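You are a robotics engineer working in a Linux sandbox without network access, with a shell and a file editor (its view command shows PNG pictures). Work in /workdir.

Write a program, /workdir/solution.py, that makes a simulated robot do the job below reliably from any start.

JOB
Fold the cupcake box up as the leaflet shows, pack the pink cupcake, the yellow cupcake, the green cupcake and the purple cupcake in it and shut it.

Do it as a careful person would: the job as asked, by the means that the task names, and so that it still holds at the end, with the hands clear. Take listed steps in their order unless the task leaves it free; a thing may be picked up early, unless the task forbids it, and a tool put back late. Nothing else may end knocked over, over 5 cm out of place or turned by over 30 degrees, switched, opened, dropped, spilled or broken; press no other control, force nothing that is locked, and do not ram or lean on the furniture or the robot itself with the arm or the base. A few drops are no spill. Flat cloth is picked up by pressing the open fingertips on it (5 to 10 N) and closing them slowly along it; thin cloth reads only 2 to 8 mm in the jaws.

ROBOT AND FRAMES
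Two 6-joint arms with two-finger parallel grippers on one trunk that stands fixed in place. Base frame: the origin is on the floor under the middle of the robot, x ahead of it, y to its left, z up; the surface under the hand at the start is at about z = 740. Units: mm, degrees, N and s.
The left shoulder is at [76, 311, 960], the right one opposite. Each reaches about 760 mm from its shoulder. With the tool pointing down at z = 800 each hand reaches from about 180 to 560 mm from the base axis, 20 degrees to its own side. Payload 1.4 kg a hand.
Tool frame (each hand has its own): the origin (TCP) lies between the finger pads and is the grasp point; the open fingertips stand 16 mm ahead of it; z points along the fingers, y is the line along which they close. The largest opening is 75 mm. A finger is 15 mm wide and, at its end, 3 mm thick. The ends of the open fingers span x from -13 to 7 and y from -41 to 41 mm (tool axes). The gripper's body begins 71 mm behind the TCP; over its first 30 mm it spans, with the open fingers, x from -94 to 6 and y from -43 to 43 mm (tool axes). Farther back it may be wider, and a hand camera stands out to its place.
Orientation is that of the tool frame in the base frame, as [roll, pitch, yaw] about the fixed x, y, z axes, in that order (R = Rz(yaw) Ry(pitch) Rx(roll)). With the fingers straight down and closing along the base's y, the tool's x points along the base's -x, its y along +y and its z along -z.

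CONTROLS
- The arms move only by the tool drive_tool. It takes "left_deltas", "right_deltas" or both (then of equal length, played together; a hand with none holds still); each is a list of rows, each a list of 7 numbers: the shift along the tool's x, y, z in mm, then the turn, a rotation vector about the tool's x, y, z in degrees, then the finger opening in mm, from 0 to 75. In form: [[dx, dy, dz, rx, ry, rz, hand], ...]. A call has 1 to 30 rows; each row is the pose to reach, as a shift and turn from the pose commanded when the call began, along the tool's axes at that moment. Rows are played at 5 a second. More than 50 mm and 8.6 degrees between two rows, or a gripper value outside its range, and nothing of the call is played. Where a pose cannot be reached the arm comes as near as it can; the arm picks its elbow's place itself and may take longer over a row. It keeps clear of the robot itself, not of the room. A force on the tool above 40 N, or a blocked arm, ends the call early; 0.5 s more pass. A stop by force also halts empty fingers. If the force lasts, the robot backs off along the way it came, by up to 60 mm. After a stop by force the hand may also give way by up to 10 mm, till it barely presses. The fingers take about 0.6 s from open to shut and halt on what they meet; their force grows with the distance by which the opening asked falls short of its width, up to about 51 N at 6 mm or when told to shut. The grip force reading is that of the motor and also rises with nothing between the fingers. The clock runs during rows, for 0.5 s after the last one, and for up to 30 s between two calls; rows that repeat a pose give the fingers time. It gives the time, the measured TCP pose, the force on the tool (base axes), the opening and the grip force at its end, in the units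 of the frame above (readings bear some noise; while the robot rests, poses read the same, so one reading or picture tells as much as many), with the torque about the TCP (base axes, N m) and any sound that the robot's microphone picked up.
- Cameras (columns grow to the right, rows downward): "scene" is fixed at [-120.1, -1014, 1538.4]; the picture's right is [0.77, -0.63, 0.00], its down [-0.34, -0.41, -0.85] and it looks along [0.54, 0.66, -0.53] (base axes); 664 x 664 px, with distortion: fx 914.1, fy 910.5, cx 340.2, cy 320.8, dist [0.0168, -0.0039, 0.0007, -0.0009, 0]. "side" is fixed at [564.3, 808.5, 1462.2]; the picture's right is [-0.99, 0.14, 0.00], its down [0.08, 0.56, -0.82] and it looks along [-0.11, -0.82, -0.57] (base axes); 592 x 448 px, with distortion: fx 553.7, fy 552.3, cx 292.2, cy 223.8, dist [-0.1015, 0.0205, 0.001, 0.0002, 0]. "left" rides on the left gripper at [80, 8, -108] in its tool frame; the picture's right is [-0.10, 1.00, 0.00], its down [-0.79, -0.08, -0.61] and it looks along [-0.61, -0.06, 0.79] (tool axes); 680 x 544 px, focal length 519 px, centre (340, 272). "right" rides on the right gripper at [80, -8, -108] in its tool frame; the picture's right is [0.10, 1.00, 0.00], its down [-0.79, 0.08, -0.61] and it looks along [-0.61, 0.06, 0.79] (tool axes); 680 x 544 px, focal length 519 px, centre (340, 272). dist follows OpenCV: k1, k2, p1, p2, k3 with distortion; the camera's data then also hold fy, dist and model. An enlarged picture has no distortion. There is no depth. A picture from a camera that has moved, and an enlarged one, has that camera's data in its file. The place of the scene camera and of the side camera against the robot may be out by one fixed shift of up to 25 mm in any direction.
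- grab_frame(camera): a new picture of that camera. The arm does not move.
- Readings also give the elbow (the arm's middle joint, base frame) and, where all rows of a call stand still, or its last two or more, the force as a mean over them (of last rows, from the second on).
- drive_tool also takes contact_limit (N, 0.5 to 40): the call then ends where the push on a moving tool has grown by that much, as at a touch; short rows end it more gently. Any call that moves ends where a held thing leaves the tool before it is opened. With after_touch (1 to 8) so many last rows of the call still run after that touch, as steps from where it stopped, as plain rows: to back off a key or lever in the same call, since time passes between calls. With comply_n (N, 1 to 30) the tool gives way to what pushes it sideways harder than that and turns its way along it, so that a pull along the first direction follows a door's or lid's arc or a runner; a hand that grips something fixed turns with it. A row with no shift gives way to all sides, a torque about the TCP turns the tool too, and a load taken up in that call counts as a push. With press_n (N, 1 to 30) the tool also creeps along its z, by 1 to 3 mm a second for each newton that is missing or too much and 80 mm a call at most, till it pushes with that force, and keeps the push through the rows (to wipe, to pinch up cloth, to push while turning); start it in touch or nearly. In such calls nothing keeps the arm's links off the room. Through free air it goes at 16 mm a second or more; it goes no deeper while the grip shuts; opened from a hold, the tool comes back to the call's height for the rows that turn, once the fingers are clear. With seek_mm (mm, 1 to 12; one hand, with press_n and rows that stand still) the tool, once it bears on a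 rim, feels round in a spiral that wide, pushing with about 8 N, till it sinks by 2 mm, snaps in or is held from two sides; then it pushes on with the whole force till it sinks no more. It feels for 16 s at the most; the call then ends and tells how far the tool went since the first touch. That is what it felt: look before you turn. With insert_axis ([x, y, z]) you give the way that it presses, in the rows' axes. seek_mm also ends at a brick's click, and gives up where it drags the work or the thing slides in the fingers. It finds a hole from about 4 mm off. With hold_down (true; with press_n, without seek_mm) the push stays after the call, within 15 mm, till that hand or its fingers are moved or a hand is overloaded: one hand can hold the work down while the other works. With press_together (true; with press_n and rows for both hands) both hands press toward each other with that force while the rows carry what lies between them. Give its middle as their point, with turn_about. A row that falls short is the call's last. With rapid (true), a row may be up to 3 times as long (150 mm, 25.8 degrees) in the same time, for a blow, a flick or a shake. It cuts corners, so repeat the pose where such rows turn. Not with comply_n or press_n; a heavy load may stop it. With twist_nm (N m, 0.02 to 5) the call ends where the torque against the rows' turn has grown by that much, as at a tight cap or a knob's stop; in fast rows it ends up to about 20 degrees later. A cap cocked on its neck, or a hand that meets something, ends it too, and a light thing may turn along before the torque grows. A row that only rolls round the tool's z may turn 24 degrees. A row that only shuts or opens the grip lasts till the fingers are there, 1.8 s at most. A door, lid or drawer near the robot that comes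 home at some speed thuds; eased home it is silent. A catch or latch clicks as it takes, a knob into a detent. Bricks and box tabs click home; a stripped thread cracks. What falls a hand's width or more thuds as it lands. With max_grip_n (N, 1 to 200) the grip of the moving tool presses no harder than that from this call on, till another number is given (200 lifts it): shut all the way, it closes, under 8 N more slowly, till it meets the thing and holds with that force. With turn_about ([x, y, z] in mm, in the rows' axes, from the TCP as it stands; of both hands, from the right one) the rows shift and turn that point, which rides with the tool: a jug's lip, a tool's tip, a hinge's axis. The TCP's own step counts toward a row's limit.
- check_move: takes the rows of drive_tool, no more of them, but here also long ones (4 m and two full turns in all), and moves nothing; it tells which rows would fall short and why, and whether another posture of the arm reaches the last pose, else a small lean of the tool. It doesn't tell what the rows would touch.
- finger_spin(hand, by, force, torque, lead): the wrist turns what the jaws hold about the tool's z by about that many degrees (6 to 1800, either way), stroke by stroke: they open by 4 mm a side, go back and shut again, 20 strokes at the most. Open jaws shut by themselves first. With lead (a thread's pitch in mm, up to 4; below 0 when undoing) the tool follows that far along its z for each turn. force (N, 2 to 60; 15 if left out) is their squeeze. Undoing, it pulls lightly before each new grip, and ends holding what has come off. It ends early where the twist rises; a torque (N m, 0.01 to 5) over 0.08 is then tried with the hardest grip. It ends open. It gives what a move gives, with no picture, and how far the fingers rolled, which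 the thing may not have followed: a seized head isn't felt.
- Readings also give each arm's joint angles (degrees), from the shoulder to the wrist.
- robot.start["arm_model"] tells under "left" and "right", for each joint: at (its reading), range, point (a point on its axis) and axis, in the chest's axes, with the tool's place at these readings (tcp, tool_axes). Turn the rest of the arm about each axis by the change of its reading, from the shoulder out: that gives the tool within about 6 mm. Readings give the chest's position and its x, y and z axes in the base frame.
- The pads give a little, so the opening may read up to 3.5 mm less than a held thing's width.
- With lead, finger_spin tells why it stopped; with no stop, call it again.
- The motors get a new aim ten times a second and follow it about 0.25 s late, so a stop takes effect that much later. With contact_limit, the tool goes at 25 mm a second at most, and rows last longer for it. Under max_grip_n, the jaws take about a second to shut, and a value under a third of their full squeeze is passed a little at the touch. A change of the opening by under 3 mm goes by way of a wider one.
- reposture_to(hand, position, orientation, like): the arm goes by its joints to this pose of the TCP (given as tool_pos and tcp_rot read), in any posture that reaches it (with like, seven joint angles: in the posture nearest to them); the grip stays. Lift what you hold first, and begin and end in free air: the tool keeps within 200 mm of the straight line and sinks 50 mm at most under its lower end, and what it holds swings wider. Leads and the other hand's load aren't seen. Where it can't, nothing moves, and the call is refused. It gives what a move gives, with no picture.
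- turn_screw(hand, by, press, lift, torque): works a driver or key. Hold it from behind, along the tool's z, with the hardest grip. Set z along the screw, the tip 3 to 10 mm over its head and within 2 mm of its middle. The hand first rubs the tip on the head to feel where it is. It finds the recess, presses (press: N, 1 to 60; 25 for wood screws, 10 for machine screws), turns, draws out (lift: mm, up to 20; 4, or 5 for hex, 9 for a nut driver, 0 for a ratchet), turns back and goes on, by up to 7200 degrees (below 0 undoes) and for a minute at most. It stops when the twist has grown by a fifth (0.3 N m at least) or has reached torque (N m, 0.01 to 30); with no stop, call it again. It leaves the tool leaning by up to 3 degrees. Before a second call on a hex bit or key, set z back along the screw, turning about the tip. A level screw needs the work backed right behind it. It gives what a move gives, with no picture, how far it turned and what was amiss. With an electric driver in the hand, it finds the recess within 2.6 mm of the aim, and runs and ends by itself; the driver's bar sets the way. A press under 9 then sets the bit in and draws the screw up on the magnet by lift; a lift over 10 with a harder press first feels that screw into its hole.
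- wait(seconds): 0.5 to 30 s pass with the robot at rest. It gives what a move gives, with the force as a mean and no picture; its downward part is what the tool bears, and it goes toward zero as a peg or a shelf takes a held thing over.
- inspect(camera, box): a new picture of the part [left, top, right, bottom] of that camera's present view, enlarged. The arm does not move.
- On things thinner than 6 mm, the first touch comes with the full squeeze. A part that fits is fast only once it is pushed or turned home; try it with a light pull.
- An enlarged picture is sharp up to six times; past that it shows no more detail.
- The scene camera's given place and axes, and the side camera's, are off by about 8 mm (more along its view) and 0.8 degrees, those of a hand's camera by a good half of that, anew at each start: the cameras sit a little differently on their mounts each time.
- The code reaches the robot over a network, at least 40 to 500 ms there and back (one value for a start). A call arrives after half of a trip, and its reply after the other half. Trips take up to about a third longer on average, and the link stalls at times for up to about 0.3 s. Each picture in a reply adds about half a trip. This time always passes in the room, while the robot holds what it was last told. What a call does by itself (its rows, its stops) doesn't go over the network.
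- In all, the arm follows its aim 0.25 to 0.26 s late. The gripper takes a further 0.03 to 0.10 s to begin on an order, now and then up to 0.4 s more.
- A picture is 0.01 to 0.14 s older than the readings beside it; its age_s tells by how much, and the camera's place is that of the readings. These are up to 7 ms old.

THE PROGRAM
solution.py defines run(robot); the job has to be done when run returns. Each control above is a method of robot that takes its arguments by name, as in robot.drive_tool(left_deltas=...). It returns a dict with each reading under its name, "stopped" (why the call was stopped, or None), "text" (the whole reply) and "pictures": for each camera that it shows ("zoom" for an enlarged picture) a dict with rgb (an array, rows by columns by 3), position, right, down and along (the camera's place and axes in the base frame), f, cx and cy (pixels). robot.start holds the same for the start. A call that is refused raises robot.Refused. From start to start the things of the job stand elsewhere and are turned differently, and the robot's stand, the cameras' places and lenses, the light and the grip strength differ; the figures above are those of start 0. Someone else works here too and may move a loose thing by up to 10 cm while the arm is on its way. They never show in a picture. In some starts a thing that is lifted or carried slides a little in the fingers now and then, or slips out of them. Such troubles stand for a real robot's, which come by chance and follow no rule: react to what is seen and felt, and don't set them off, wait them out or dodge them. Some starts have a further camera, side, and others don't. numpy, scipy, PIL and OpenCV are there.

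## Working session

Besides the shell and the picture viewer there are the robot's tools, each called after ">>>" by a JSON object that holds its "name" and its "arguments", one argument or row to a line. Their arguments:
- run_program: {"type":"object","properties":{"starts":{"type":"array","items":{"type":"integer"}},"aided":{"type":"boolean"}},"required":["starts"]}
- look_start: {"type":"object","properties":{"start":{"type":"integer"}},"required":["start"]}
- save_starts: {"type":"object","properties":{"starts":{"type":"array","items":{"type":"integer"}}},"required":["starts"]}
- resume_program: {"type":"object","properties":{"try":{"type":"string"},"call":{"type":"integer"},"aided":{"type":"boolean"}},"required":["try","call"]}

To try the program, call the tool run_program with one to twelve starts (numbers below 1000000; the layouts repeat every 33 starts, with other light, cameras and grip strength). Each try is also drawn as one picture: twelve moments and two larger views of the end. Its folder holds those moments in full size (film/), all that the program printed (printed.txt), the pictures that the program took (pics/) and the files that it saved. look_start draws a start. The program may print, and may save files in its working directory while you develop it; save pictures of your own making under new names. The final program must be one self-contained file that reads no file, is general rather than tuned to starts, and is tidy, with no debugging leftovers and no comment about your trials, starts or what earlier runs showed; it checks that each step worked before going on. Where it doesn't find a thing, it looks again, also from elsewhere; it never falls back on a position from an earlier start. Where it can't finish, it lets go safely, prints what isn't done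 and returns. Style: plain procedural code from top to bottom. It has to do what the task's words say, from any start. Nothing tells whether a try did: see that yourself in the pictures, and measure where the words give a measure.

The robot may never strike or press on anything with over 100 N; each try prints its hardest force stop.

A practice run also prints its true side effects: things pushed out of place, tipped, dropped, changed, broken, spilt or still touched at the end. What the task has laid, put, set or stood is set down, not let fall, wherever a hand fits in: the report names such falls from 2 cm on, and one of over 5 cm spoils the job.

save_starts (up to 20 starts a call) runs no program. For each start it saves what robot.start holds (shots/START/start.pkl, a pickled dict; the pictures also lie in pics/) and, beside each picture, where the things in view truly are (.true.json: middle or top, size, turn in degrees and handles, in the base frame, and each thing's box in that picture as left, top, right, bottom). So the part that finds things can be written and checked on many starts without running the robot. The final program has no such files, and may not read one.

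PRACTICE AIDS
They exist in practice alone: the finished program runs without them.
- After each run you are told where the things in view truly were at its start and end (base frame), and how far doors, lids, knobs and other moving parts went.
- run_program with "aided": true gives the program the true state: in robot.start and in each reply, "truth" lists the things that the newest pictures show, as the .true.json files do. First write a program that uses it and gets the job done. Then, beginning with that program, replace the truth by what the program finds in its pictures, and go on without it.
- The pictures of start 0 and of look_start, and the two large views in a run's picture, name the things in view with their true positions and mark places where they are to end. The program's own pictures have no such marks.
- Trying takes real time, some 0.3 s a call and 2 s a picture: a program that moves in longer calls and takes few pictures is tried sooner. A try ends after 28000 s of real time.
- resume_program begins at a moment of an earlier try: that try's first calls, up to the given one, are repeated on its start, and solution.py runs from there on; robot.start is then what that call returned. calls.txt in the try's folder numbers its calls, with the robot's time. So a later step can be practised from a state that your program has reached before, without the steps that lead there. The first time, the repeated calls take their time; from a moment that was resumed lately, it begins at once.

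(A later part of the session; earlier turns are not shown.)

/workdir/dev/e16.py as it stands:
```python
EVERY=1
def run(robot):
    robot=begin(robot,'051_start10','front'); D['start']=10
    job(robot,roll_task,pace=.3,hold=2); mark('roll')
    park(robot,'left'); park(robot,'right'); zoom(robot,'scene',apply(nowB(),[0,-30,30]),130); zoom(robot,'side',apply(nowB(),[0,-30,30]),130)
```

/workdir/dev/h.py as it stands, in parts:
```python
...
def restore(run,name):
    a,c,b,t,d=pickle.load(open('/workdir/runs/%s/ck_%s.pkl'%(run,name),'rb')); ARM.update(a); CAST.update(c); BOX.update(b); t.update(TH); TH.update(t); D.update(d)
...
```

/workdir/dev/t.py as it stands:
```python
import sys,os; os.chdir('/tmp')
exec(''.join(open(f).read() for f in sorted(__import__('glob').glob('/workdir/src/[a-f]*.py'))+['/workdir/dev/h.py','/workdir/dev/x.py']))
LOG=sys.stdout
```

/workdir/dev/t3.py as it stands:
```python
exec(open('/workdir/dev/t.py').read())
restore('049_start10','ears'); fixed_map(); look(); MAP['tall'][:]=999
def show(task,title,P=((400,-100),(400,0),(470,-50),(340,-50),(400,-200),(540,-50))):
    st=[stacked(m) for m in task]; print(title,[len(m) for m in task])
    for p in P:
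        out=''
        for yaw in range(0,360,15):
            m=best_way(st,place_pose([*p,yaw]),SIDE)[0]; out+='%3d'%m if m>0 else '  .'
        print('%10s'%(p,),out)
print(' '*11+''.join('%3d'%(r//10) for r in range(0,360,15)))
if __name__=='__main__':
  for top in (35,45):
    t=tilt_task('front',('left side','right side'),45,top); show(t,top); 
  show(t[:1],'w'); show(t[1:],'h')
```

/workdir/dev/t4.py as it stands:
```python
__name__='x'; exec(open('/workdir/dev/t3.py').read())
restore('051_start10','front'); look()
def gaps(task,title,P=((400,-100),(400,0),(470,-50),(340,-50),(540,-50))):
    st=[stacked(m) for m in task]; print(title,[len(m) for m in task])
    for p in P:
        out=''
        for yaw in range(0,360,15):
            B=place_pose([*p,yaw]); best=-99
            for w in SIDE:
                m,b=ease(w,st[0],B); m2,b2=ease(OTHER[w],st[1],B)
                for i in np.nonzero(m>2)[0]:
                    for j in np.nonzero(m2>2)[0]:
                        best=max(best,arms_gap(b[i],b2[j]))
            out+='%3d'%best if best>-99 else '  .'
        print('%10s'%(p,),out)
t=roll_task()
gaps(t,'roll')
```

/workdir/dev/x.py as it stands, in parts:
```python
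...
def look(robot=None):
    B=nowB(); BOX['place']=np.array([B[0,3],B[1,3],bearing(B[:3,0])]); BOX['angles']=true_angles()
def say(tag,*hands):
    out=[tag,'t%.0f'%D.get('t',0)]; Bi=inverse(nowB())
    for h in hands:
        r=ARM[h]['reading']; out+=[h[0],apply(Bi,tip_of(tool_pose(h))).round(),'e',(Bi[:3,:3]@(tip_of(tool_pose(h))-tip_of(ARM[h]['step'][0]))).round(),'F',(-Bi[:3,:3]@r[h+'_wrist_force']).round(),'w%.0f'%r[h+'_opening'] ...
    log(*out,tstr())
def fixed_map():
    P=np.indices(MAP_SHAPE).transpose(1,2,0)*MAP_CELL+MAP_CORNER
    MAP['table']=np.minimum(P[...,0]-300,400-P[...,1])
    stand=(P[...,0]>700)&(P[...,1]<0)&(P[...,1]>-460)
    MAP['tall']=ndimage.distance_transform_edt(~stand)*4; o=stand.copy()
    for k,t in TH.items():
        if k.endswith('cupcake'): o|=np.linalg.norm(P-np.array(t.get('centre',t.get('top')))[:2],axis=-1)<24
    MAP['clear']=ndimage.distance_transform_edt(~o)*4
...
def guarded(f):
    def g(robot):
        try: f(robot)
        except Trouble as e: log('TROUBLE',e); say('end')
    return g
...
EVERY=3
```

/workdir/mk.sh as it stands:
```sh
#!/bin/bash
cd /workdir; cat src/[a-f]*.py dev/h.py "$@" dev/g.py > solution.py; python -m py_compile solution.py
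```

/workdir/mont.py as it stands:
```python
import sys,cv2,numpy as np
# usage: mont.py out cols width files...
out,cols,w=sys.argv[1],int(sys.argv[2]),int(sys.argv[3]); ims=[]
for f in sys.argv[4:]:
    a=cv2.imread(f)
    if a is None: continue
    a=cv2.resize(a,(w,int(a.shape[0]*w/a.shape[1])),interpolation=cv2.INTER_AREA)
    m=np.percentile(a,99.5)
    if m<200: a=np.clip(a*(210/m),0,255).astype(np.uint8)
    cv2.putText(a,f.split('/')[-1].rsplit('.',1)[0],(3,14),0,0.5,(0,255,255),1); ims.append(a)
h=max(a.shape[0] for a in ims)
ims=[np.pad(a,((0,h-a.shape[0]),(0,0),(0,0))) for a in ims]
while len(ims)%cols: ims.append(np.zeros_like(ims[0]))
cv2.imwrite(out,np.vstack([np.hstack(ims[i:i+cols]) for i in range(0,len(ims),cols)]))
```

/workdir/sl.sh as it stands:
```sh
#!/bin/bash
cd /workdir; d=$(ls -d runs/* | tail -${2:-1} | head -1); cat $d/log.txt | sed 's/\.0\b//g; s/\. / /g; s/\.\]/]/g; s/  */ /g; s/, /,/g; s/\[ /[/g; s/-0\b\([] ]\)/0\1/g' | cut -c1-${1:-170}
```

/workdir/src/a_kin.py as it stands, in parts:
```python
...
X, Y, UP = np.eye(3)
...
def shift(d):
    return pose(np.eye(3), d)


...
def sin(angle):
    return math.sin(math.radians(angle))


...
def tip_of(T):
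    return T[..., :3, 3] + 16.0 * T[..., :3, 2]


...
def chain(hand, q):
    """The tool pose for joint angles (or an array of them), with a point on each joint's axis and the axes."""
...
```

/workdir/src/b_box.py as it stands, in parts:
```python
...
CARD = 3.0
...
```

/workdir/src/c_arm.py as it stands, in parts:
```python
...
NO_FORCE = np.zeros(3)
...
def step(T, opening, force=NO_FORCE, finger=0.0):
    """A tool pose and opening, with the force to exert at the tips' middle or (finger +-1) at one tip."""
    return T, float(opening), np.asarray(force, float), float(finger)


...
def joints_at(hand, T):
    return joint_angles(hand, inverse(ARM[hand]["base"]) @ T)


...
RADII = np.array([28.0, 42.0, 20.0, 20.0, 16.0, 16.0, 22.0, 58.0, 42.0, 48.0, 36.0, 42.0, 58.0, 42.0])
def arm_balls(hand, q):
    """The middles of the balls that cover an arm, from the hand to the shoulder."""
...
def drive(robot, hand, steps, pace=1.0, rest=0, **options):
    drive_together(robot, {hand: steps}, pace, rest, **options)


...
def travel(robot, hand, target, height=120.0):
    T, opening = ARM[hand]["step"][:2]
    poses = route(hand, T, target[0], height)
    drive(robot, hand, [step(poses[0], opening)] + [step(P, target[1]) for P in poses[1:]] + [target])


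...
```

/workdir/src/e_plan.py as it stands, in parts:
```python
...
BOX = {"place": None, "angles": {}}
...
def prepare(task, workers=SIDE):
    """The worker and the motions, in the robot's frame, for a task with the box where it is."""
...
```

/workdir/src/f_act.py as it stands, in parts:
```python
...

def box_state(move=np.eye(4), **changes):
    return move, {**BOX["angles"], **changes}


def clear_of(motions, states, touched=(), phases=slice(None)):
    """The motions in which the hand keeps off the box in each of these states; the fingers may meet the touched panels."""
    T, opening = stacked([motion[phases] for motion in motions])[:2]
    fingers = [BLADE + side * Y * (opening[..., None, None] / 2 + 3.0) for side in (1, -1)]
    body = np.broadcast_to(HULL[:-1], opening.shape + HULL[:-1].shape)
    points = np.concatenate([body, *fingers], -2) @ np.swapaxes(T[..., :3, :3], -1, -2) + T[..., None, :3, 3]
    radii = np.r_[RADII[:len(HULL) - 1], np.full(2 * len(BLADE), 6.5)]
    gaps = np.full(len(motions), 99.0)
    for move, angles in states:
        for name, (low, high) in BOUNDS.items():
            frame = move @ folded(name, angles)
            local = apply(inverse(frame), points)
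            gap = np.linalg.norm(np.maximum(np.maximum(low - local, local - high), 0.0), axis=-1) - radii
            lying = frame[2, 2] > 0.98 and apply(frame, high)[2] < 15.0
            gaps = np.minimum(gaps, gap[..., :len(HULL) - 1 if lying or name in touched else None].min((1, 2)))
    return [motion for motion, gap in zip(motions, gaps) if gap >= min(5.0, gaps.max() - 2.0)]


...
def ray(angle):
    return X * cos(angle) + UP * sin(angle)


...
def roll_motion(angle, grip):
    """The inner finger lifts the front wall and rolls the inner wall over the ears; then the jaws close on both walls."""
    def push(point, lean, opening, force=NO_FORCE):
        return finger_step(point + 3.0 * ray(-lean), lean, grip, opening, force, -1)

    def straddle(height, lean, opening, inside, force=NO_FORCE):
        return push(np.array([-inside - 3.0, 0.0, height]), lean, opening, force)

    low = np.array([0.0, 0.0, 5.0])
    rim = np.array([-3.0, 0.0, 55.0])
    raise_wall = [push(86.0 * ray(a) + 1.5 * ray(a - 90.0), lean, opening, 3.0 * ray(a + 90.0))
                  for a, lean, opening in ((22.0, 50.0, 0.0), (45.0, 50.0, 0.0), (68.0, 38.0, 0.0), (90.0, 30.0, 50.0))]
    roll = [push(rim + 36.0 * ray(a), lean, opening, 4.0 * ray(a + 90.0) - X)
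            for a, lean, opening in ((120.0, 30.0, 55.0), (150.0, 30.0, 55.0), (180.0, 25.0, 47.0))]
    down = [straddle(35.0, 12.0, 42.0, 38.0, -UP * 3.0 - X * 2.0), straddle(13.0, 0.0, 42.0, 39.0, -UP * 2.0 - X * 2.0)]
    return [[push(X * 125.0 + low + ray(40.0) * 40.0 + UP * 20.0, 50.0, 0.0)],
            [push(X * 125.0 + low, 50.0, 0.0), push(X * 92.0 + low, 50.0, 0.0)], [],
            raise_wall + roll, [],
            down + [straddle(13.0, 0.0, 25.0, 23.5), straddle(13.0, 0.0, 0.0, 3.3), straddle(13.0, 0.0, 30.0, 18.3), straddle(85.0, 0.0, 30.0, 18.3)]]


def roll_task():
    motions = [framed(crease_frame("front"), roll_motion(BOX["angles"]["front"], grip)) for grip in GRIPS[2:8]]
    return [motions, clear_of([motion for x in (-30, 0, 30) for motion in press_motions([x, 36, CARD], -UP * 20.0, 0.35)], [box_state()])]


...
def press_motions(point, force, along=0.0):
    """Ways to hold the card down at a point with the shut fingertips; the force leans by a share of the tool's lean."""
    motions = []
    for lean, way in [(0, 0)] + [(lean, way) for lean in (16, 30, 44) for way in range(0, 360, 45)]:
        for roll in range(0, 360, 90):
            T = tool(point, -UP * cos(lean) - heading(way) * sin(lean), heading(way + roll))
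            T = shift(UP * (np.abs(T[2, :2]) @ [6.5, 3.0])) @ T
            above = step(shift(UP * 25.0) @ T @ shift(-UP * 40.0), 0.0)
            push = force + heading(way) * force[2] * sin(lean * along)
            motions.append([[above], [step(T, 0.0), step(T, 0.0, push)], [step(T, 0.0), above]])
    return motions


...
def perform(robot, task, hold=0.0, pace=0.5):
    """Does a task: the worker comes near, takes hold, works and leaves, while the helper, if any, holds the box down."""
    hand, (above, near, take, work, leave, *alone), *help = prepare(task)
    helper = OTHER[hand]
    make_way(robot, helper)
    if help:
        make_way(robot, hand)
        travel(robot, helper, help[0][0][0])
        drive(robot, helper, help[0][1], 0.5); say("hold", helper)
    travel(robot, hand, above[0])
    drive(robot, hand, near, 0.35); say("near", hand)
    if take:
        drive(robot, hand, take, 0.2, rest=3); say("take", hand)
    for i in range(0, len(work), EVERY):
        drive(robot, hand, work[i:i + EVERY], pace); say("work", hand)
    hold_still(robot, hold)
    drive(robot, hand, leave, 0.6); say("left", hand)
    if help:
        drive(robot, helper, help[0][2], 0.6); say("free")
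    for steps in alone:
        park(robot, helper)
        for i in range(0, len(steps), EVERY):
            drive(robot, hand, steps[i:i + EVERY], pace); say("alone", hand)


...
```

>>> {"name": "resume_program", "arguments": {
  "try": "051_start10",
  "call": 212,
  "aided": true
}}

```text
start 10: the program ran to its end; ended at 634 s after 14 calls; force stops 1, the hardest at 40 N; side effects: none; picture: runs/053_start10/film.png
truly, at the start (base frame, mm): cupcake box middle [413.0, -6.0, 741.0], turned 173.0 degrees; pink cupcake middle [633.0, 80.0, 761.0], turned -125.0 degrees; cupcake box inside top [413.0, -8.0, 743.0], turned 173.0 degrees; yellow cupcake middle [400.0, 282.0, 761.0], turned 117.0 degrees; green cupcake middle [640.0, 235.0, 761.0], turned -166.0 degrees; purple cupcake middle [444.0, 352.0, 761.0], turned 5.0 degrees; cupcake box right back ear middle [297.0, -99.0, 741.0], turned to 0.0 degrees (shut 90.0, open 0.0); cupcake box right side middle [311.0, 7.0, 741.0], turned to -0.0 degrees (shut 90.0, open 0.0); cupcake box back wall middle [399.0, -113.0, 741.0], turned to -0.0 degrees (shut 90.0, open 0.0); cupcake box right lid wing middle [293.0, -207.0, 741.0], turned to 0.0 degrees (shut 90.0, open 0.0); cupcake box right front ear middle [325.0, 114.0, 741.0], turned to -0.0 degrees (shut 90.0, open 0.0); cupcake box lid middle [385.0, -215.0, 741.0], turned to -0.0 degrees (shut 90.0, open 0.0); cupcake box front wall middle [427.0, 101.0, 741.0], turned to -0.0 degrees (shut 90.0, open 0.0); cupcake box inner wall middle [435.0, 160.0, 741.0], turned to -0.0 degrees (shut 90.0, open 0.0); cupcake box wall top middle [431.0, 131.0, 741.0], turned to -0.0 degrees (shut 90.0, open 0.0); cupcake box left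 back ear middle [501.0, -126.0, 741.0], turned to 0.0 degrees (shut 90.0, open 0.0)
truly, at the end (base frame, mm): cupcake box middle [413.0, -74.0, 741.0], turned 18.0 degrees; pink cupcake middle [635.0, 79.0, 761.0], turned -126.0 degrees; cupcake box inside top [413.0, -72.0, 743.0], turned 18.0 degrees; yellow cupcake middle [400.0, 282.0, 761.0], turned 117.0 degrees; green cupcake middle [640.0, 235.0, 761.0], turned -166.0 degrees; purple cupcake middle [444.0, 352.0, 761.0], turned 5.0 degrees; cupcake box inner wall middle [465.0, -232.0, 754.0], turned to 0.0 degrees (shut 90.0, open 0.0); cupcake box right back ear middle [438.0, 16.0, 772.0], turned to 91.5 degrees (shut 90.0, open 0.0); cupcake box left back ear middle [342.0, -16.0, 771.0], turned to 92.9 degrees (shut 90.0, open 0.0); cupcake box back wall middle [380.0, 29.0, 741.0], turned to 0.0 degrees (shut 90.0, open 0.0); cupcake box wall top middle [456.0, -205.0, 750.0], turned to 0.5 degrees (shut 90.0, open 0.0); cupcake box right side middle [490.0, -49.0, 768.0], turned to 82.5 degrees (shut 90.0, open 0.0); cupcake box left side middle [338.0, -98.0, 768.0], turned to 84.3 degrees (shut 90.0, open 0.0); cupcake box front wall middle [447.0, -176.0, 745.0], turned to 8.1 degrees (shut 90.0, open 0.0); cupcake box right front ear middle [485.0, -131.0, 772.0], turned to 92.3 degrees (shut 90.0, open 0.0); cupcake box left front ear middle [390.0, -163.0, 771.0], turned to 90.2 degrees (shut 90.0, open 0.0)
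truly, parts that move: cupcake box right back ear turns from 90 (shut) to 0 (open) degrees: 0 at the start, 0 to 91.6 on the way, 91.5 at the end; cupcake box right side turns from 90 (shut) to 0 (open) degrees: -0 at the start, -0 to 83.1 on the way, 82.5 at the end; cupcake box back wall turns from 90 (shut) to 0 (open) degrees: -0 at the start, -0.2 to 0.1 on the way, 0 at the end; cupcake box right lid wing turns from 90 (shut) to 0 (open) degrees: 0 at the start, 0 to 0.1 on the way, 0.1 at the end; cupcake box right front ear turns from 90 (shut) to 0 (open) degrees: -0 at the start, -0 to 92.3 on the way, 92.3 at the end; cupcake box lid turns from 90 (shut) to 0 (open) degrees: -0 at the start, -0.1 to 0.1 on the way, -0.1 at the end; cupcake box front wall turns from 90 (shut) to 0 (open) degrees: -0 at the start, -0 to 8.1 on the way, 8.1 at the end; cupcake box inner wall turns from 90 (shut) to 0 (open) degrees: -0 at the start, -0 to -0 on the way, 0 at the end
```

```bash
cd /workdir; ./sl.sh 200
```

```text
== roll_task () [6,96]
 place [400 -61 -25] -> [400 -60 20] 1.2s
 way left [0] margin 16
near t608 l [-81 -35 36] e [-1 0 1] F [2 0 -1] w40 
take t610 l [-79 -34 37] e [0 0 2] F [0 0 0] w2 box(408,-74,742,-27 t0) 
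work t611 l [-79 -34 38] e [1 1 3] F [-1 1 1] w2 box(410,-74,742,-16 t0) 
work t613 l [-80 -34 37] e [1 -1 2] F [0 -1 0] w2 box(411,-75,742,-5 t0) 
work t614 l [-81 -34 37] e [1 0 2] F [2 -3 0] w2 box(412,-73,742,7 t0) 
work t616 l [-81 -34 37] e [1 0 2] F [1 -3 0] w2 box(412,-72,742,18 t0) 
left t617 l [-85 -18 81] e [1 -2 0] F [-1 3 1] w40 box(412,-72,741,18 t0) 
 way right [5,65] margin 10
hold t629 l [-5 42 4] e [-4 5 -4] F [0 -2 -17] w0 box(413,-73,741,18 t0) 
 ODD ['stops so far: 1,the hardest at 40 N','stopped in row 6 (right hand): the force on the tool passed its limit at 40 N (the readings are from after the stop); the commanded pose is now the measure
TROUBLE an arm was held up: stopped in row 6 (right hand): the force on the tool passed its limit at 40 N (the readings are from after the stop); the commanded pose is now the measured one
end t633 box(413,-74,741,18 t0) 
```

```bash
cd /workdir; grep ODD runs/053_start10/log.txt; tail -4 runs/053_start10/calls.txt | cut -c1-300; python mont.py /tmp/m.png 2 1100 runs/053_start10/film/09* runs/053_start10/film/11*; ls runs/053_start10/film
```

```text
   ODD ['stops so far: 1, the hardest at 40 N', 'stopped in row 6 (right hand): the force on the tool passed its limit at 40 N (the readings are from after the stop); the commanded pose is now the measured one']
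223 626.4 s drive_tool
224 628.6 s drive_tool
225 631.6 s drive_tool
226 633.4 s drive_tool
00_598s.png
01_598s.png
02_598s.png
03_632s.png
04_632s.png
05_632s.png
06_632s.png
07_632s.png
08_632s.png
09_634s.png
10_634s.png
11_634s.png
```

View /tmp/m.png

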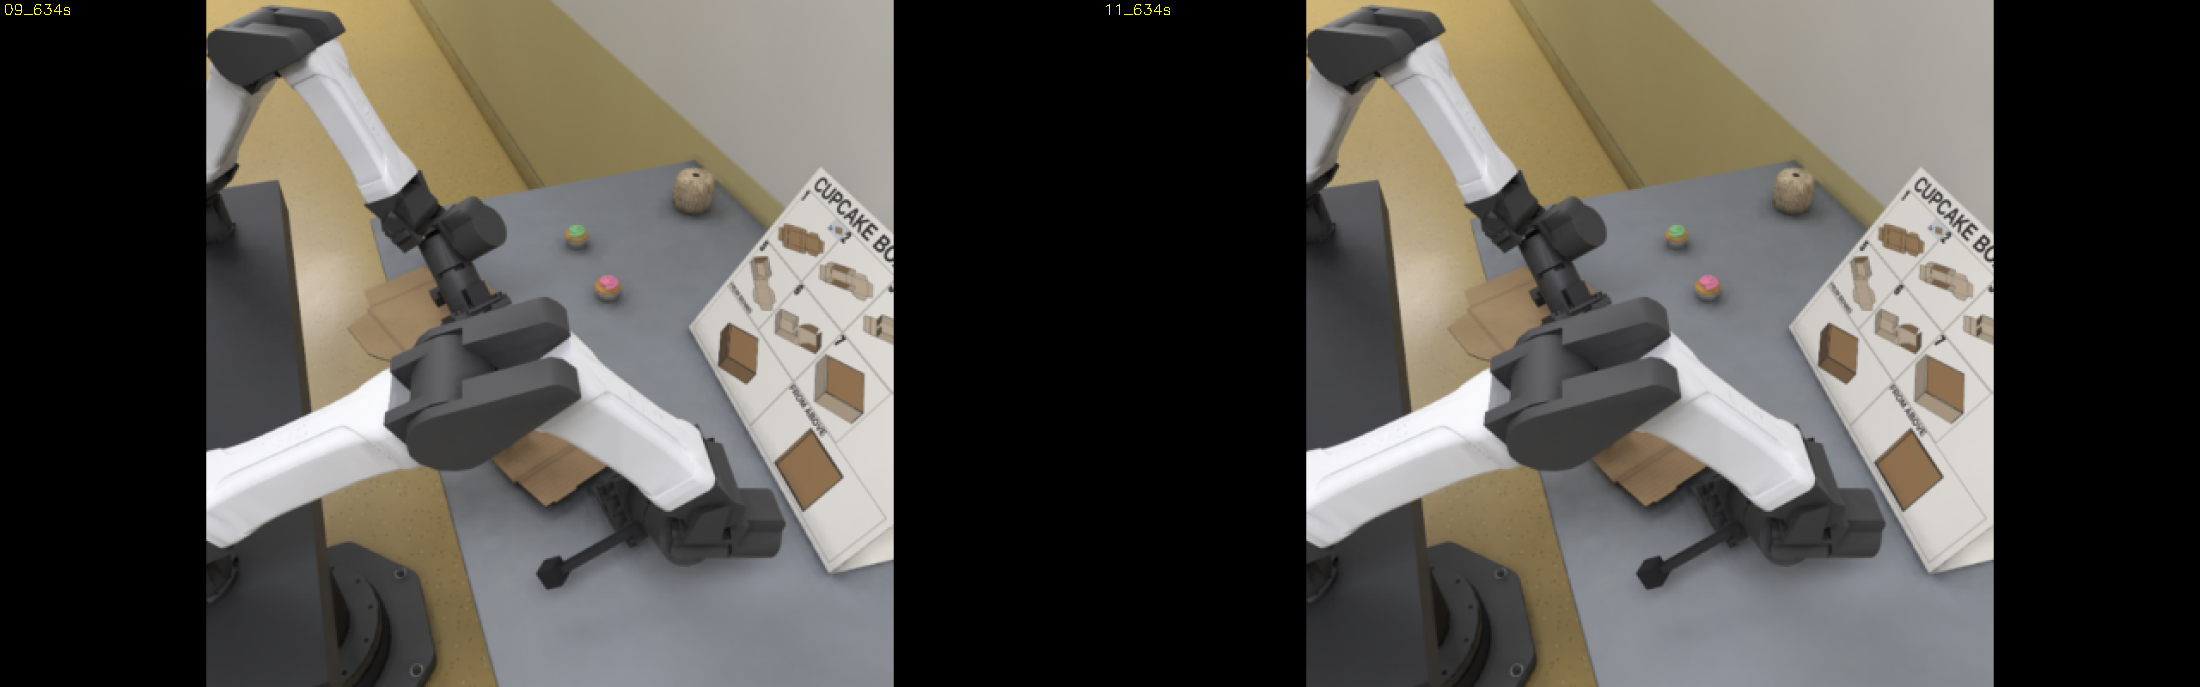

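```bash
cd /workdir; cat > dev/t5.py <<'E'
exec(open('/workdir/dev/t.py').read())
restore('051_start10','front'); fixed_map(); look(); BOX['place']=np.array([412,-72,18.])
h,m,hp=prepare(roll_task())
for ph in m[:2]:
    for s in ph:
        q=joints_at(h,s[0]); b=arm_balls(h,q); print(tip_of(s[0]),q,(b[:,2]-RADII-740).round()[:10])
        T,pts,ax=chain(h,q); J=np.vstack([np.cross(ax,T[:3,3]-pts).T/1000,ax.T]); print('   force per Nm',np.linalg.norm(np.linalg.inv(J.T)[:3],axis=0))
E
python dev/t5.py
```

```text
   way right [5, 64] margin 10
[ 486.4 -301.   791.3] [-17.4  64.1  61.   68.   38.1 -32.2] [ 86.  98. 150.  65. 122.  68.  67. 105. 129. 191.]
   force per Nm [2.1 5.3 9.8 6.4 0.5 3.3]
[ 476.9 -271.8  745.6] [-14.2  64.2  72.2  52.8  37.4 -27.2] [ 40.  53. 104.  19.  76.  23.  21.  62.  84. 144.]
   force per Nm [2.2 4.5 8.1 5.9 0.3 3.5]
[ 466.7 -240.5  745.6] [-10.6  59.5  81.9  43.   37.  -21.2] [ 40.  53. 104.  20.  77.  23.  21.  65.  84. 144.]
   force per Nm [2.3 4.2 7.1 5.7 0.2 3.8]
```

```bash
cd /workdir; python - <<'E'
s=open('src/f_act.py').read()
a=s.index('    low = np.array([0.0, 0.0, 5.0])'); b=s.index('def roll_task')
s=s[:a]+'''    def under(a, offset=NO_FORCE, force=0.0):
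        return push(112.0 * ray(a) + 3.5 * ray(a - 90.0) - held * ray(40.0) + offset, 50.0, 0.0, force * ray(a + 90.0))

    held = min(22.0, (112.0 * sin(angle) - 8.0) / sin(40.0))
    rim = np.array([-3.0, 0.0, 55.0])
    raise_wall = [under(a, force=2.5) for a in np.linspace(angle, 40.0, 3)[1:]]
    raise_wall += [push(92.0 * ray(a) + 1.5 * ray(a - 90.0), lean, opening, 2.5 * ray(a + 90.0))
                   for a, lean, opening in ((56.0, 44.0, 0.0), (73.0, 37.0, 0.0), (90.0, 30.0, 50.0))]
    roll = [push(rim + 38.0 * ray(a), lean, opening, 3.5 * ray(a + 90.0) - X)
            for a, lean, opening in ((120.0, 30.0, 55.0), (150.0, 30.0, 55.0), (180.0, 25.0, 47.0))]
    down = [straddle(35.0, 12.0, 42.0, 38.0, -UP * 3.0 - X * 2.0), straddle(13.0, 0.0, 42.0, 39.0, -UP * 2.0 - X * 2.0)]
    return [[under(angle, X * 25.0 + ray(40.0) * 40.0 + UP * 20.0)], [under(angle, X * 25.0), under(angle, -X * 2.0)], [],
            raise_wall + roll, [],
            down + [straddle(13.0, 0.0, 25.0, 23.5), straddle(13.0, 0.0, 0.0, 3.3), straddle(13.0, 0.0, 30.0, 18.3), straddle(85.0, 0.0, 30.0, 18.3)]]


'''+s[b:]
s=s.replace('''    drive(robot, hand, near, 0.35); say("near", hand)''','''    for i in range(0, len(near), EVERY):
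        drive(robot, hand, near[i:i + EVERY], 0.3); say("near", hand)''')
open('src/f_act.py','w').write(s)
E
sed -i "s/log('TROUBLE',e); say('end')/log('TROUBLE',str(e)[:80]); say('end','left','right')/" dev/x.py; ./mk.sh dev/x.py dev/e16.py
```

```text
(no output)
```

>>> {"name": "resume_program", "arguments": {
  "try": "051_start10",
  "call": 212,
  "aided": true
}}

```text
start 10: the program ran to its end; ended at 628 s after 12 calls; force stops 1, the hardest at 40 N; side effects: none; picture: runs/054_start10/film.png
truly, at the start (base frame, mm): cupcake box middle [413.0, -6.0, 741.0], turned 173.0 degrees; pink cupcake middle [633.0, 80.0, 761.0], turned -125.0 degrees; cupcake box inside top [413.0, -8.0, 743.0], turned 173.0 degrees; yellow cupcake middle [400.0, 282.0, 761.0], turned 117.0 degrees; green cupcake middle [640.0, 235.0, 761.0], turned -166.0 degrees; purple cupcake middle [444.0, 352.0, 761.0], turned 5.0 degrees; cupcake box right back ear middle [297.0, -99.0, 741.0], turned to 0.0 degrees (shut 90.0, open 0.0); cupcake box right side middle [311.0, 7.0, 741.0], turned to -0.0 degrees (shut 90.0, open 0.0); cupcake box back wall middle [399.0, -113.0, 741.0], turned to -0.0 degrees (shut 90.0, open 0.0); cupcake box right lid wing middle [293.0, -207.0, 741.0], turned to 0.0 degrees (shut 90.0, open 0.0); cupcake box right front ear middle [325.0, 114.0, 741.0], turned to -0.0 degrees (shut 90.0, open 0.0); cupcake box lid middle [385.0, -215.0, 741.0], turned to -0.0 degrees (shut 90.0, open 0.0); cupcake box front wall middle [427.0, 101.0, 741.0], turned to -0.0 degrees (shut 90.0, open 0.0); cupcake box inner wall middle [435.0, 160.0, 741.0], turned to -0.0 degrees (shut 90.0, open 0.0); cupcake box wall top middle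 [431.0, 131.0, 741.0], turned to -0.0 degrees (shut 90.0, open 0.0); cupcake box left back ear middle [501.0, -126.0, 741.0], turned to 0.0 degrees (shut 90.0, open 0.0)
truly, at the end (base frame, mm): cupcake box middle [416.0, -73.0, 741.0], turned 18.0 degrees; pink cupcake middle [635.0, 79.0, 761.0], turned -126.0 degrees; cupcake box inside top [416.0, -71.0, 743.0], turned 18.0 degrees; yellow cupcake middle [400.0, 282.0, 761.0], turned 117.0 degrees; green cupcake middle [640.0, 235.0, 761.0], turned -166.0 degrees; purple cupcake middle [444.0, 352.0, 761.0], turned 5.0 degrees; cupcake box left back ear middle [343.0, -16.0, 773.0], turned to 93.6 degrees (shut 90.0, open 0.0); cupcake box right back ear middle [444.0, 17.0, 773.0], turned to 91.8 degrees (shut 90.0, open 0.0); cupcake box back wall middle [384.0, 30.0, 742.0], turned to 0.1 degrees (shut 90.0, open 0.0); cupcake box left side middle [338.0, -97.0, 768.0], turned to 78.9 degrees (shut 90.0, open 0.0); cupcake box right side middle [494.0, -48.0, 768.0], turned to 78.5 degrees (shut 90.0, open 0.0); cupcake box right front ear middle [490.0, -130.0, 773.0], turned to 92.3 degrees (shut 90.0, open 0.0); cupcake box left front ear middle [389.0, -163.0, 773.0], turned to 90.2 degrees (shut 90.0, open 0.0); cupcake box front wall middle [449.0, -176.0, 745.0], turned to 8.4 degrees (shut 90.0, open 0.0); cupcake box lid middle [353.0, 129.0, 742.0], turned to -0.1 degrees (shut 90.0, open 0.0); cupcake box wall top middle [458.0, -204.0, 750.0], turned to 0.5 degrees (shut 90.0, open 0.0)
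truly, parts that move: cupcake box right back ear turns from 90 (shut) to 0 (open) degrees: 0 at the start, 0 to 92.2 on the way, 91.8 at the end; cupcake box right side turns from 90 (shut) to 0 (open) degrees: -0 at the start, -0 to 83.1 on the way, 78.5 at the end; cupcake box back wall turns from 90 (shut) to 0 (open) degrees: -0 at the start, -0.2 to 0.3 on the way, 0.1 at the end; cupcake box right lid wing turns from 90 (shut) to 0 (open) degrees: 0 at the start, 0 to 0.1 on the way, 0.1 at the end; cupcake box right front ear turns from 90 (shut) to 0 (open) degrees: -0 at the start, -0 to 92.3 on the way, 92.3 at the end; cupcake box lid turns from 90 (shut) to 0 (open) degrees: -0 at the start, -0.1 to 0.1 on the way, -0.1 at the end; cupcake box front wall turns from 90 (shut) to 0 (open) degrees: -0 at the start, -0 to 8.4 on the way, 8.4 at the end; cupcake box inner wall turns from 90 (shut) to 0 (open) degrees: -0 at the start, -0 to -0 on the way, 0 at the end
```

```bash
cd /workdir; ./sl.sh 200 | tail -n +11
```

```text
 way right [5,65] margin 10
 ODD ['stops so far: 1,the hardest at 40 N','stopped in row 5 (left hand): the force on the tool passed its limit at 40 N (the readings are from after the stop); the commanded pose is now the measured
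TROUBLE an arm was held up: stopped in row 5 (left hand): the force on the tool passed i
end t628 l [-1 38 13] e [0 0 0] F [-1 1 0] w0 r [-219 -311 270] e [0 0 0] F [0 0 1] w75 box(416,-73,741,18 t0) lbe=94 ls=79 rbe=92 rs=78 
```

```bash
cd /workdir; python - <<'E'
s=open('src/f_act.py').read()
a=s.index('BLADE = '); b=s.index('def box_state')
s=s[:a]+'''# Balls (tool x, y from the pad, z, radius) that cover a finger.
BLADE = np.array([[x, thick / 2, z, radius] for z, thick, radius in ((10, 4, 5), (0, 5, 5), (-10, 6, 5), (-20, 9, 6), (-31, 13, 7), (-44, 18, 9), (-60, 24, 12))
                  for x in np.linspace(6.5 - radius, z - 22.5 + 1.4 * radius, 2 + (10 - z) // 15)])


'''+s[b:]
s=s.replace('''    fingers = [BLADE + side * Y * (opening[..., None, None] / 2 + 3.0) for side in (1, -1)]''','''    fingers = [(BLADE[:, :3] + Y * opening[..., None, None] / 2) * [1, side, 1] for side in (1, -1)]''')
s=s.replace('''np.full(2 * len(BLADE), 6.5)]''','''BLADE[:, 3], BLADE[:, 3]]''')
s=s.replace('''            above = step(shift(UP * 25.0) @ T @ shift(-UP * 40.0), 0.0)
''','''            above = [step(shift(UP * height) @ T, 0.0) for height in (65.0, 35.0, 10.0)]
''')
s=s.replace('''motions.append([[above], [step(T, 0.0), step(T, 0.0, push)], [step(T, 0.0), above]])''','''motions.append([above, [step(T, 0.0), step(T, 0.0, push)], [step(T, 0.0), above[0]]])''')
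s=s.replace('''for x in (-30, 0, 30) for motion in press_motions([x, 36, CARD], -UP * 20.0, 0.35)]''','''for x in (-30, 0, 30) for y in (20, 36) for motion in press_motions([x, y, CARD], -UP * 18.0, 0.35)]''')
s=s.replace('''        travel(robot, helper, help[0][0][0])
        drive(robot, helper, help[0][1], 0.5); say("hold", helper)
    travel(robot, hand, above[0])
''','''        travel(robot, helper, help[0][0][0])
        drive(robot, helper, help[0][0][1:], 0.6)
        drive(robot, helper, help[0][1], 0.2); say("hold", helper)
    travel(robot, hand, above[0])
    drive(robot, hand, above[1:], 0.6)
''').replace('near[i:i + EVERY], 0.3)','near[i:i + EVERY], 0.18)')
open('src/f_act.py','w').write(s)
E
python dev/t4.py;  ./mk.sh dev/x.py dev/e16.py
```

```text
             0  1  3  4  6  7  9 10 12 13 15 16 18 19 21 22 24 25 27 28 30 31 33 34
roll [6, 156]
(400, -100)  24 34  .  .  .  .  .  .  .  . 20 24 29 18  .  .  .  .  .  .  .  .  . 22
  (400, 0)  25 26  .  .  .  .  .  .  .  .  . 25 28 18  .  .  .  .  .  .  .  .  . 19
(470, -50)  25 21  .  .  .  .  .  .  .  .  . 22 27 32 22  .  .  .  .  .  .  . 16 20
(340, -50)  20 36 29  .  .  .  .  .  .  . 28 26 30  .  .  .  .  .  .  .  .  .  .  .
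(540, -50)   9  .  .  .  .  .  .  .  .  .  .  . 25 15 17  .  .  .  .  .  . 10 14 19
```

```bash
cd /workdir; python - <<'E'
s=open('src/f_act.py').read()
s=s.replace("((56.0, 44.0, 0.0), (73.0, 37.0, 0.0), (90.0, 30.0, 50.0))","((56.0, 46.0, 0.0), (73.0, 42.0, 0.0), (90.0, 42.0, 45.0))")
s=s.replace("((120.0, 30.0, 55.0), (150.0, 30.0, 55.0), (180.0, 25.0, 47.0))","((120.0, 42.0, 50.0), (150.0, 42.0, 55.0), (178.0, 42.0, 60.0))")
s=s.replace("down = [straddle(35.0, 12.0","down = [straddle(48.0, 25.0, 46.0, 38.0, -UP * 3.0 - X * 2.0), straddle(35.0, 12.0")
s=s.replace("for lean in (16, 30, 44)","for lean in (14, 24, 34, 44)").replace("for y in (20, 36) for","for y in (18, 28, 38) for")
open('src/f_act.py','w').write(s)
E
python dev/t4.py;  ./mk.sh dev/x.py dev/e16.py
```

```text
             0  1  3  4  6  7  9 10 12 13 15 16 18 19 21 22 24 25 27 28 30 31 33 34
roll [6, 321]
(400, -100)  59 76  .  .  .  .  .  .  .  . 57 62 68 56  .  .  .  .  .  .  .  .  . 53
  (400, 0)  60 61  .  .  .  .  .  .  .  .  . 64 67 56  .  .  .  .  .  .  .  .  . 51
(470, -50)  59 61  .  .  .  .  .  .  .  .  . 60 65 71 59  .  .  .  .  .  .  . 48 59
(340, -50)  60 78 65  .  .  .  .  .  .  . 62 65 69  .  .  .  .  .  .  .  .  .  .  .
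(540, -50)  59  .  .  .  .  .  .  .  .  .  .  . 62 55 48  .  .  .  .  .  . 45 47 50
```

>>> {"name": "resume_program", "arguments": {
  "try": "051_start10",
  "call": 212,
  "aided": true
}}

```text
start 10: the program ran to its end; ended at 678 s after 38 calls; force stops 0; side effects: none; picture: runs/055_start10/film.png
truly, at the start (base frame, mm): cupcake box middle [413.0, -6.0, 741.0], turned 173.0 degrees; pink cupcake middle [633.0, 80.0, 761.0], turned -125.0 degrees; cupcake box inside top [413.0, -8.0, 743.0], turned 173.0 degrees; yellow cupcake middle [400.0, 282.0, 761.0], turned 117.0 degrees; green cupcake middle [640.0, 235.0, 761.0], turned -166.0 degrees; purple cupcake middle [444.0, 352.0, 761.0], turned 5.0 degrees; cupcake box right back ear middle [297.0, -99.0, 741.0], turned to 0.0 degrees (shut 90.0, open 0.0); cupcake box right side middle [311.0, 7.0, 741.0], turned to -0.0 degrees (shut 90.0, open 0.0); cupcake box back wall middle [399.0, -113.0, 741.0], turned to -0.0 degrees (shut 90.0, open 0.0); cupcake box right lid wing middle [293.0, -207.0, 741.0], turned to 0.0 degrees (shut 90.0, open 0.0); cupcake box right front ear middle [325.0, 114.0, 741.0], turned to -0.0 degrees (shut 90.0, open 0.0); cupcake box lid middle [385.0, -215.0, 741.0], turned to -0.0 degrees (shut 90.0, open 0.0); cupcake box front wall middle [427.0, 101.0, 741.0], turned to -0.0 degrees (shut 90.0, open 0.0); cupcake box inner wall middle [435.0, 160.0, 741.0], turned to -0.0 degrees (shut 90.0, open 0.0); cupcake box wall top middle [431.0, 131.0, 741.0], turned to -0.0 degrees (shut 90.0, open 0.0); cupcake box left back ear middle [501.0, -126.0, 741.0], turned to 0.0 degrees (shut 90.0, open 0.0)
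truly, at the end (base frame, mm): cupcake box middle [412.0, -62.0, 742.0], turned 18.0 degrees; pink cupcake middle [635.0, 79.0, 761.0], turned -126.0 degrees; cupcake box inside top [411.0, -60.0, 743.0], turned 18.0 degrees; yellow cupcake middle [400.0, 282.0, 761.0], turned 117.0 degrees; green cupcake middle [640.0, 235.0, 761.0], turned -166.0 degrees; purple cupcake middle [444.0, 352.0, 761.0], turned 5.0 degrees; cupcake box lid flap middle [317.0, 233.0, 742.0], turned to 0.1 degrees (shut 90.0, open 0.0); cupcake box left front ear middle [390.0, -151.0, 769.0], turned to 89.6 degrees (shut 90.0, open 0.0); cupcake box right lid wing middle [434.0, 171.0, 742.0], turned to 0.1 degrees (shut 90.0, open 0.0); cupcake box wall top middle [436.0, -137.0, 796.0], turned to 69.6 degrees (shut 90.0, open 0.0); cupcake box lid middle [347.0, 139.0, 741.0], turned to 0.1 degrees (shut 90.0, open 0.0); cupcake box front wall middle [437.0, -140.0, 768.0], turned to 89.8 degrees (shut 90.0, open 0.0); cupcake box inner wall middle [434.0, -133.0, 771.0], turned to 108.9 degrees (shut 90.0, open 0.0); cupcake box left lid wing middle [258.0, 114.0, 742.0], turned to 0.9 degrees (shut 90.0, open 0.0); cupcake box left side middle [338.0, -86.0, 768.0], turned to 88.8 degrees (shut 90.0, open 0.0); cupcake box right front ear middle [481.0, -122.0, 769.0], turned to 89.8 degrees (shut 90.0, open 0.0)
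truly, parts that move: cupcake box right back ear turns from 90 (shut) to 0 (open) degrees: 0 at the start, 0 to 91.2 on the way, 90.5 at the end; cupcake box right side turns from 90 (shut) to 0 (open) degrees: -0 at the start, -0 to 90.2 on the way, 88.3 at the end; cupcake box back wall turns from 90 (shut) to 0 (open) degrees: -0 at the start, -0.3 to 0.1 on the way, -0.2 at the end; cupcake box right lid wing turns from 90 (shut) to 0 (open) degrees: 0 at the start, 0 to 0.1 on the way, 0.1 at the end; cupcake box right front ear turns from 90 (shut) to 0 (open) degrees: -0 at the start, -0 to 102.8 on the way, 89.8 at the end; cupcake box lid turns from 90 (shut) to 0 (open) degrees: -0 at the start, -0.1 to 0.1 on the way, 0.1 at the end; cupcake box front wall turns from 90 (shut) to 0 (open) degrees: -0 at the start, -0 to 91.7 on the way, 89.8 at the end; cupcake box inner wall turns from 90 (shut) to 0 (open) degrees: -0 at the start, -0 to 108.9 on the way, 108.9 at the end
```

```bash
cd /workdir; ./sl.sh 200 | tail -n +11
```

```text
 way right [5,176] margin 11
hold t636 l [-3 28 4] e [-3 0 -3] F [0 -2 -15] w0 box(412,-74,741,18 t0) 
near t641 r [1 -215 7] e [1 -2 2] F [-1 1 1] w0 
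near t642 r [1 -192 5] e [1 -6 0] F [0 3 -2] w0 
work t644 r [0 -177 40] e [0 3 4] F [-1 1 1] w0 I=3 T=4 F=23 
work t645 r [0 -160 64] e [0 4 2] F [1 1 2] w0 I=6 T=7 F=35 
work t646 r [2 -135 81] e [2 3 5] F [-2 4 1] w0 F=54 
work t648 r [1 -109 91] e [1 5 3] F [-2 3 0] w0 F=72 
work t649 r [0 -97 83] e [0 6 5] F [2 0 0] w44 I=5 T=6 F=90 
work t650 r [-1 -77 74] e [-1 5 2] F [2 2 -3] w50 I=13 T=26 F=92 lfe=104 ls=84 rfe=102 
work t651 r [0 -67 59] e [0 2 2] F [-1 2 -3] w55 T=50 lfe=106 rfe=103 
work t652 r [0 -65 45] e [0 1 7] F [1 0 -4] w60 I=18 T=63 lfe=99 rfe=99 rs=84 
left t655 r [0 -65 45] e [0 1 7] F [1 0 -4] w60 
free t657 T=64 
alone t663 r [0 -67 44] e [0 5 4] F [0 2 -4] w46 box(410,-67,741,18 t0) I=31 T=70 F=91 lfe=97 ls=87 rfe=97 rs=87 
alone t666 r [1 -66 35] e [1 7 2] F [-3 0 -3] w42 box(409,-66,741,18 t0) I=34 T=87 F=89 lfe=92 ls=89 rfe=92 rs=89 
alone t668 r [1 -64 23] e [2 8 6] F [2 1 -6] w42 box(410,-66,741,18 t0) I=39 T=97 ls=90 rs=90 
alone t669 r [2 -77 22] e [3 7 5] F [-1 0 -4] w23 box(409,-61,741,18 t0) I=62 lfe=91 rfe=91 
alone t670 r [2 -83 23] e [5 7 6] F [-2 -2 -2] w10 box(412,-62,742,18 t0) I=108 T=70 lbe=92 F=90 lfe=90 ls=89 rfe=90 rbe=90 rs=88 
alone t671 r [-1 -86 21] e [2 3 4] F [0 0 -1] w30 
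alone t673 r [-5 -87 86] e [-1 2 -3] F [0 -1 0] w30 
MARK roll call 246
```

```bash
cd /workdir
python mont.py /tmp/m.png 2 700 runs/055_start10/z01.jpg runs/055_start10/z02.jpg; grep -i -c click runs/055_start10/*.txt
```

```text
runs/055_start10/calls.txt:0
runs/055_start10/log.txt:0
runs/055_start10/printed.txt:0
```

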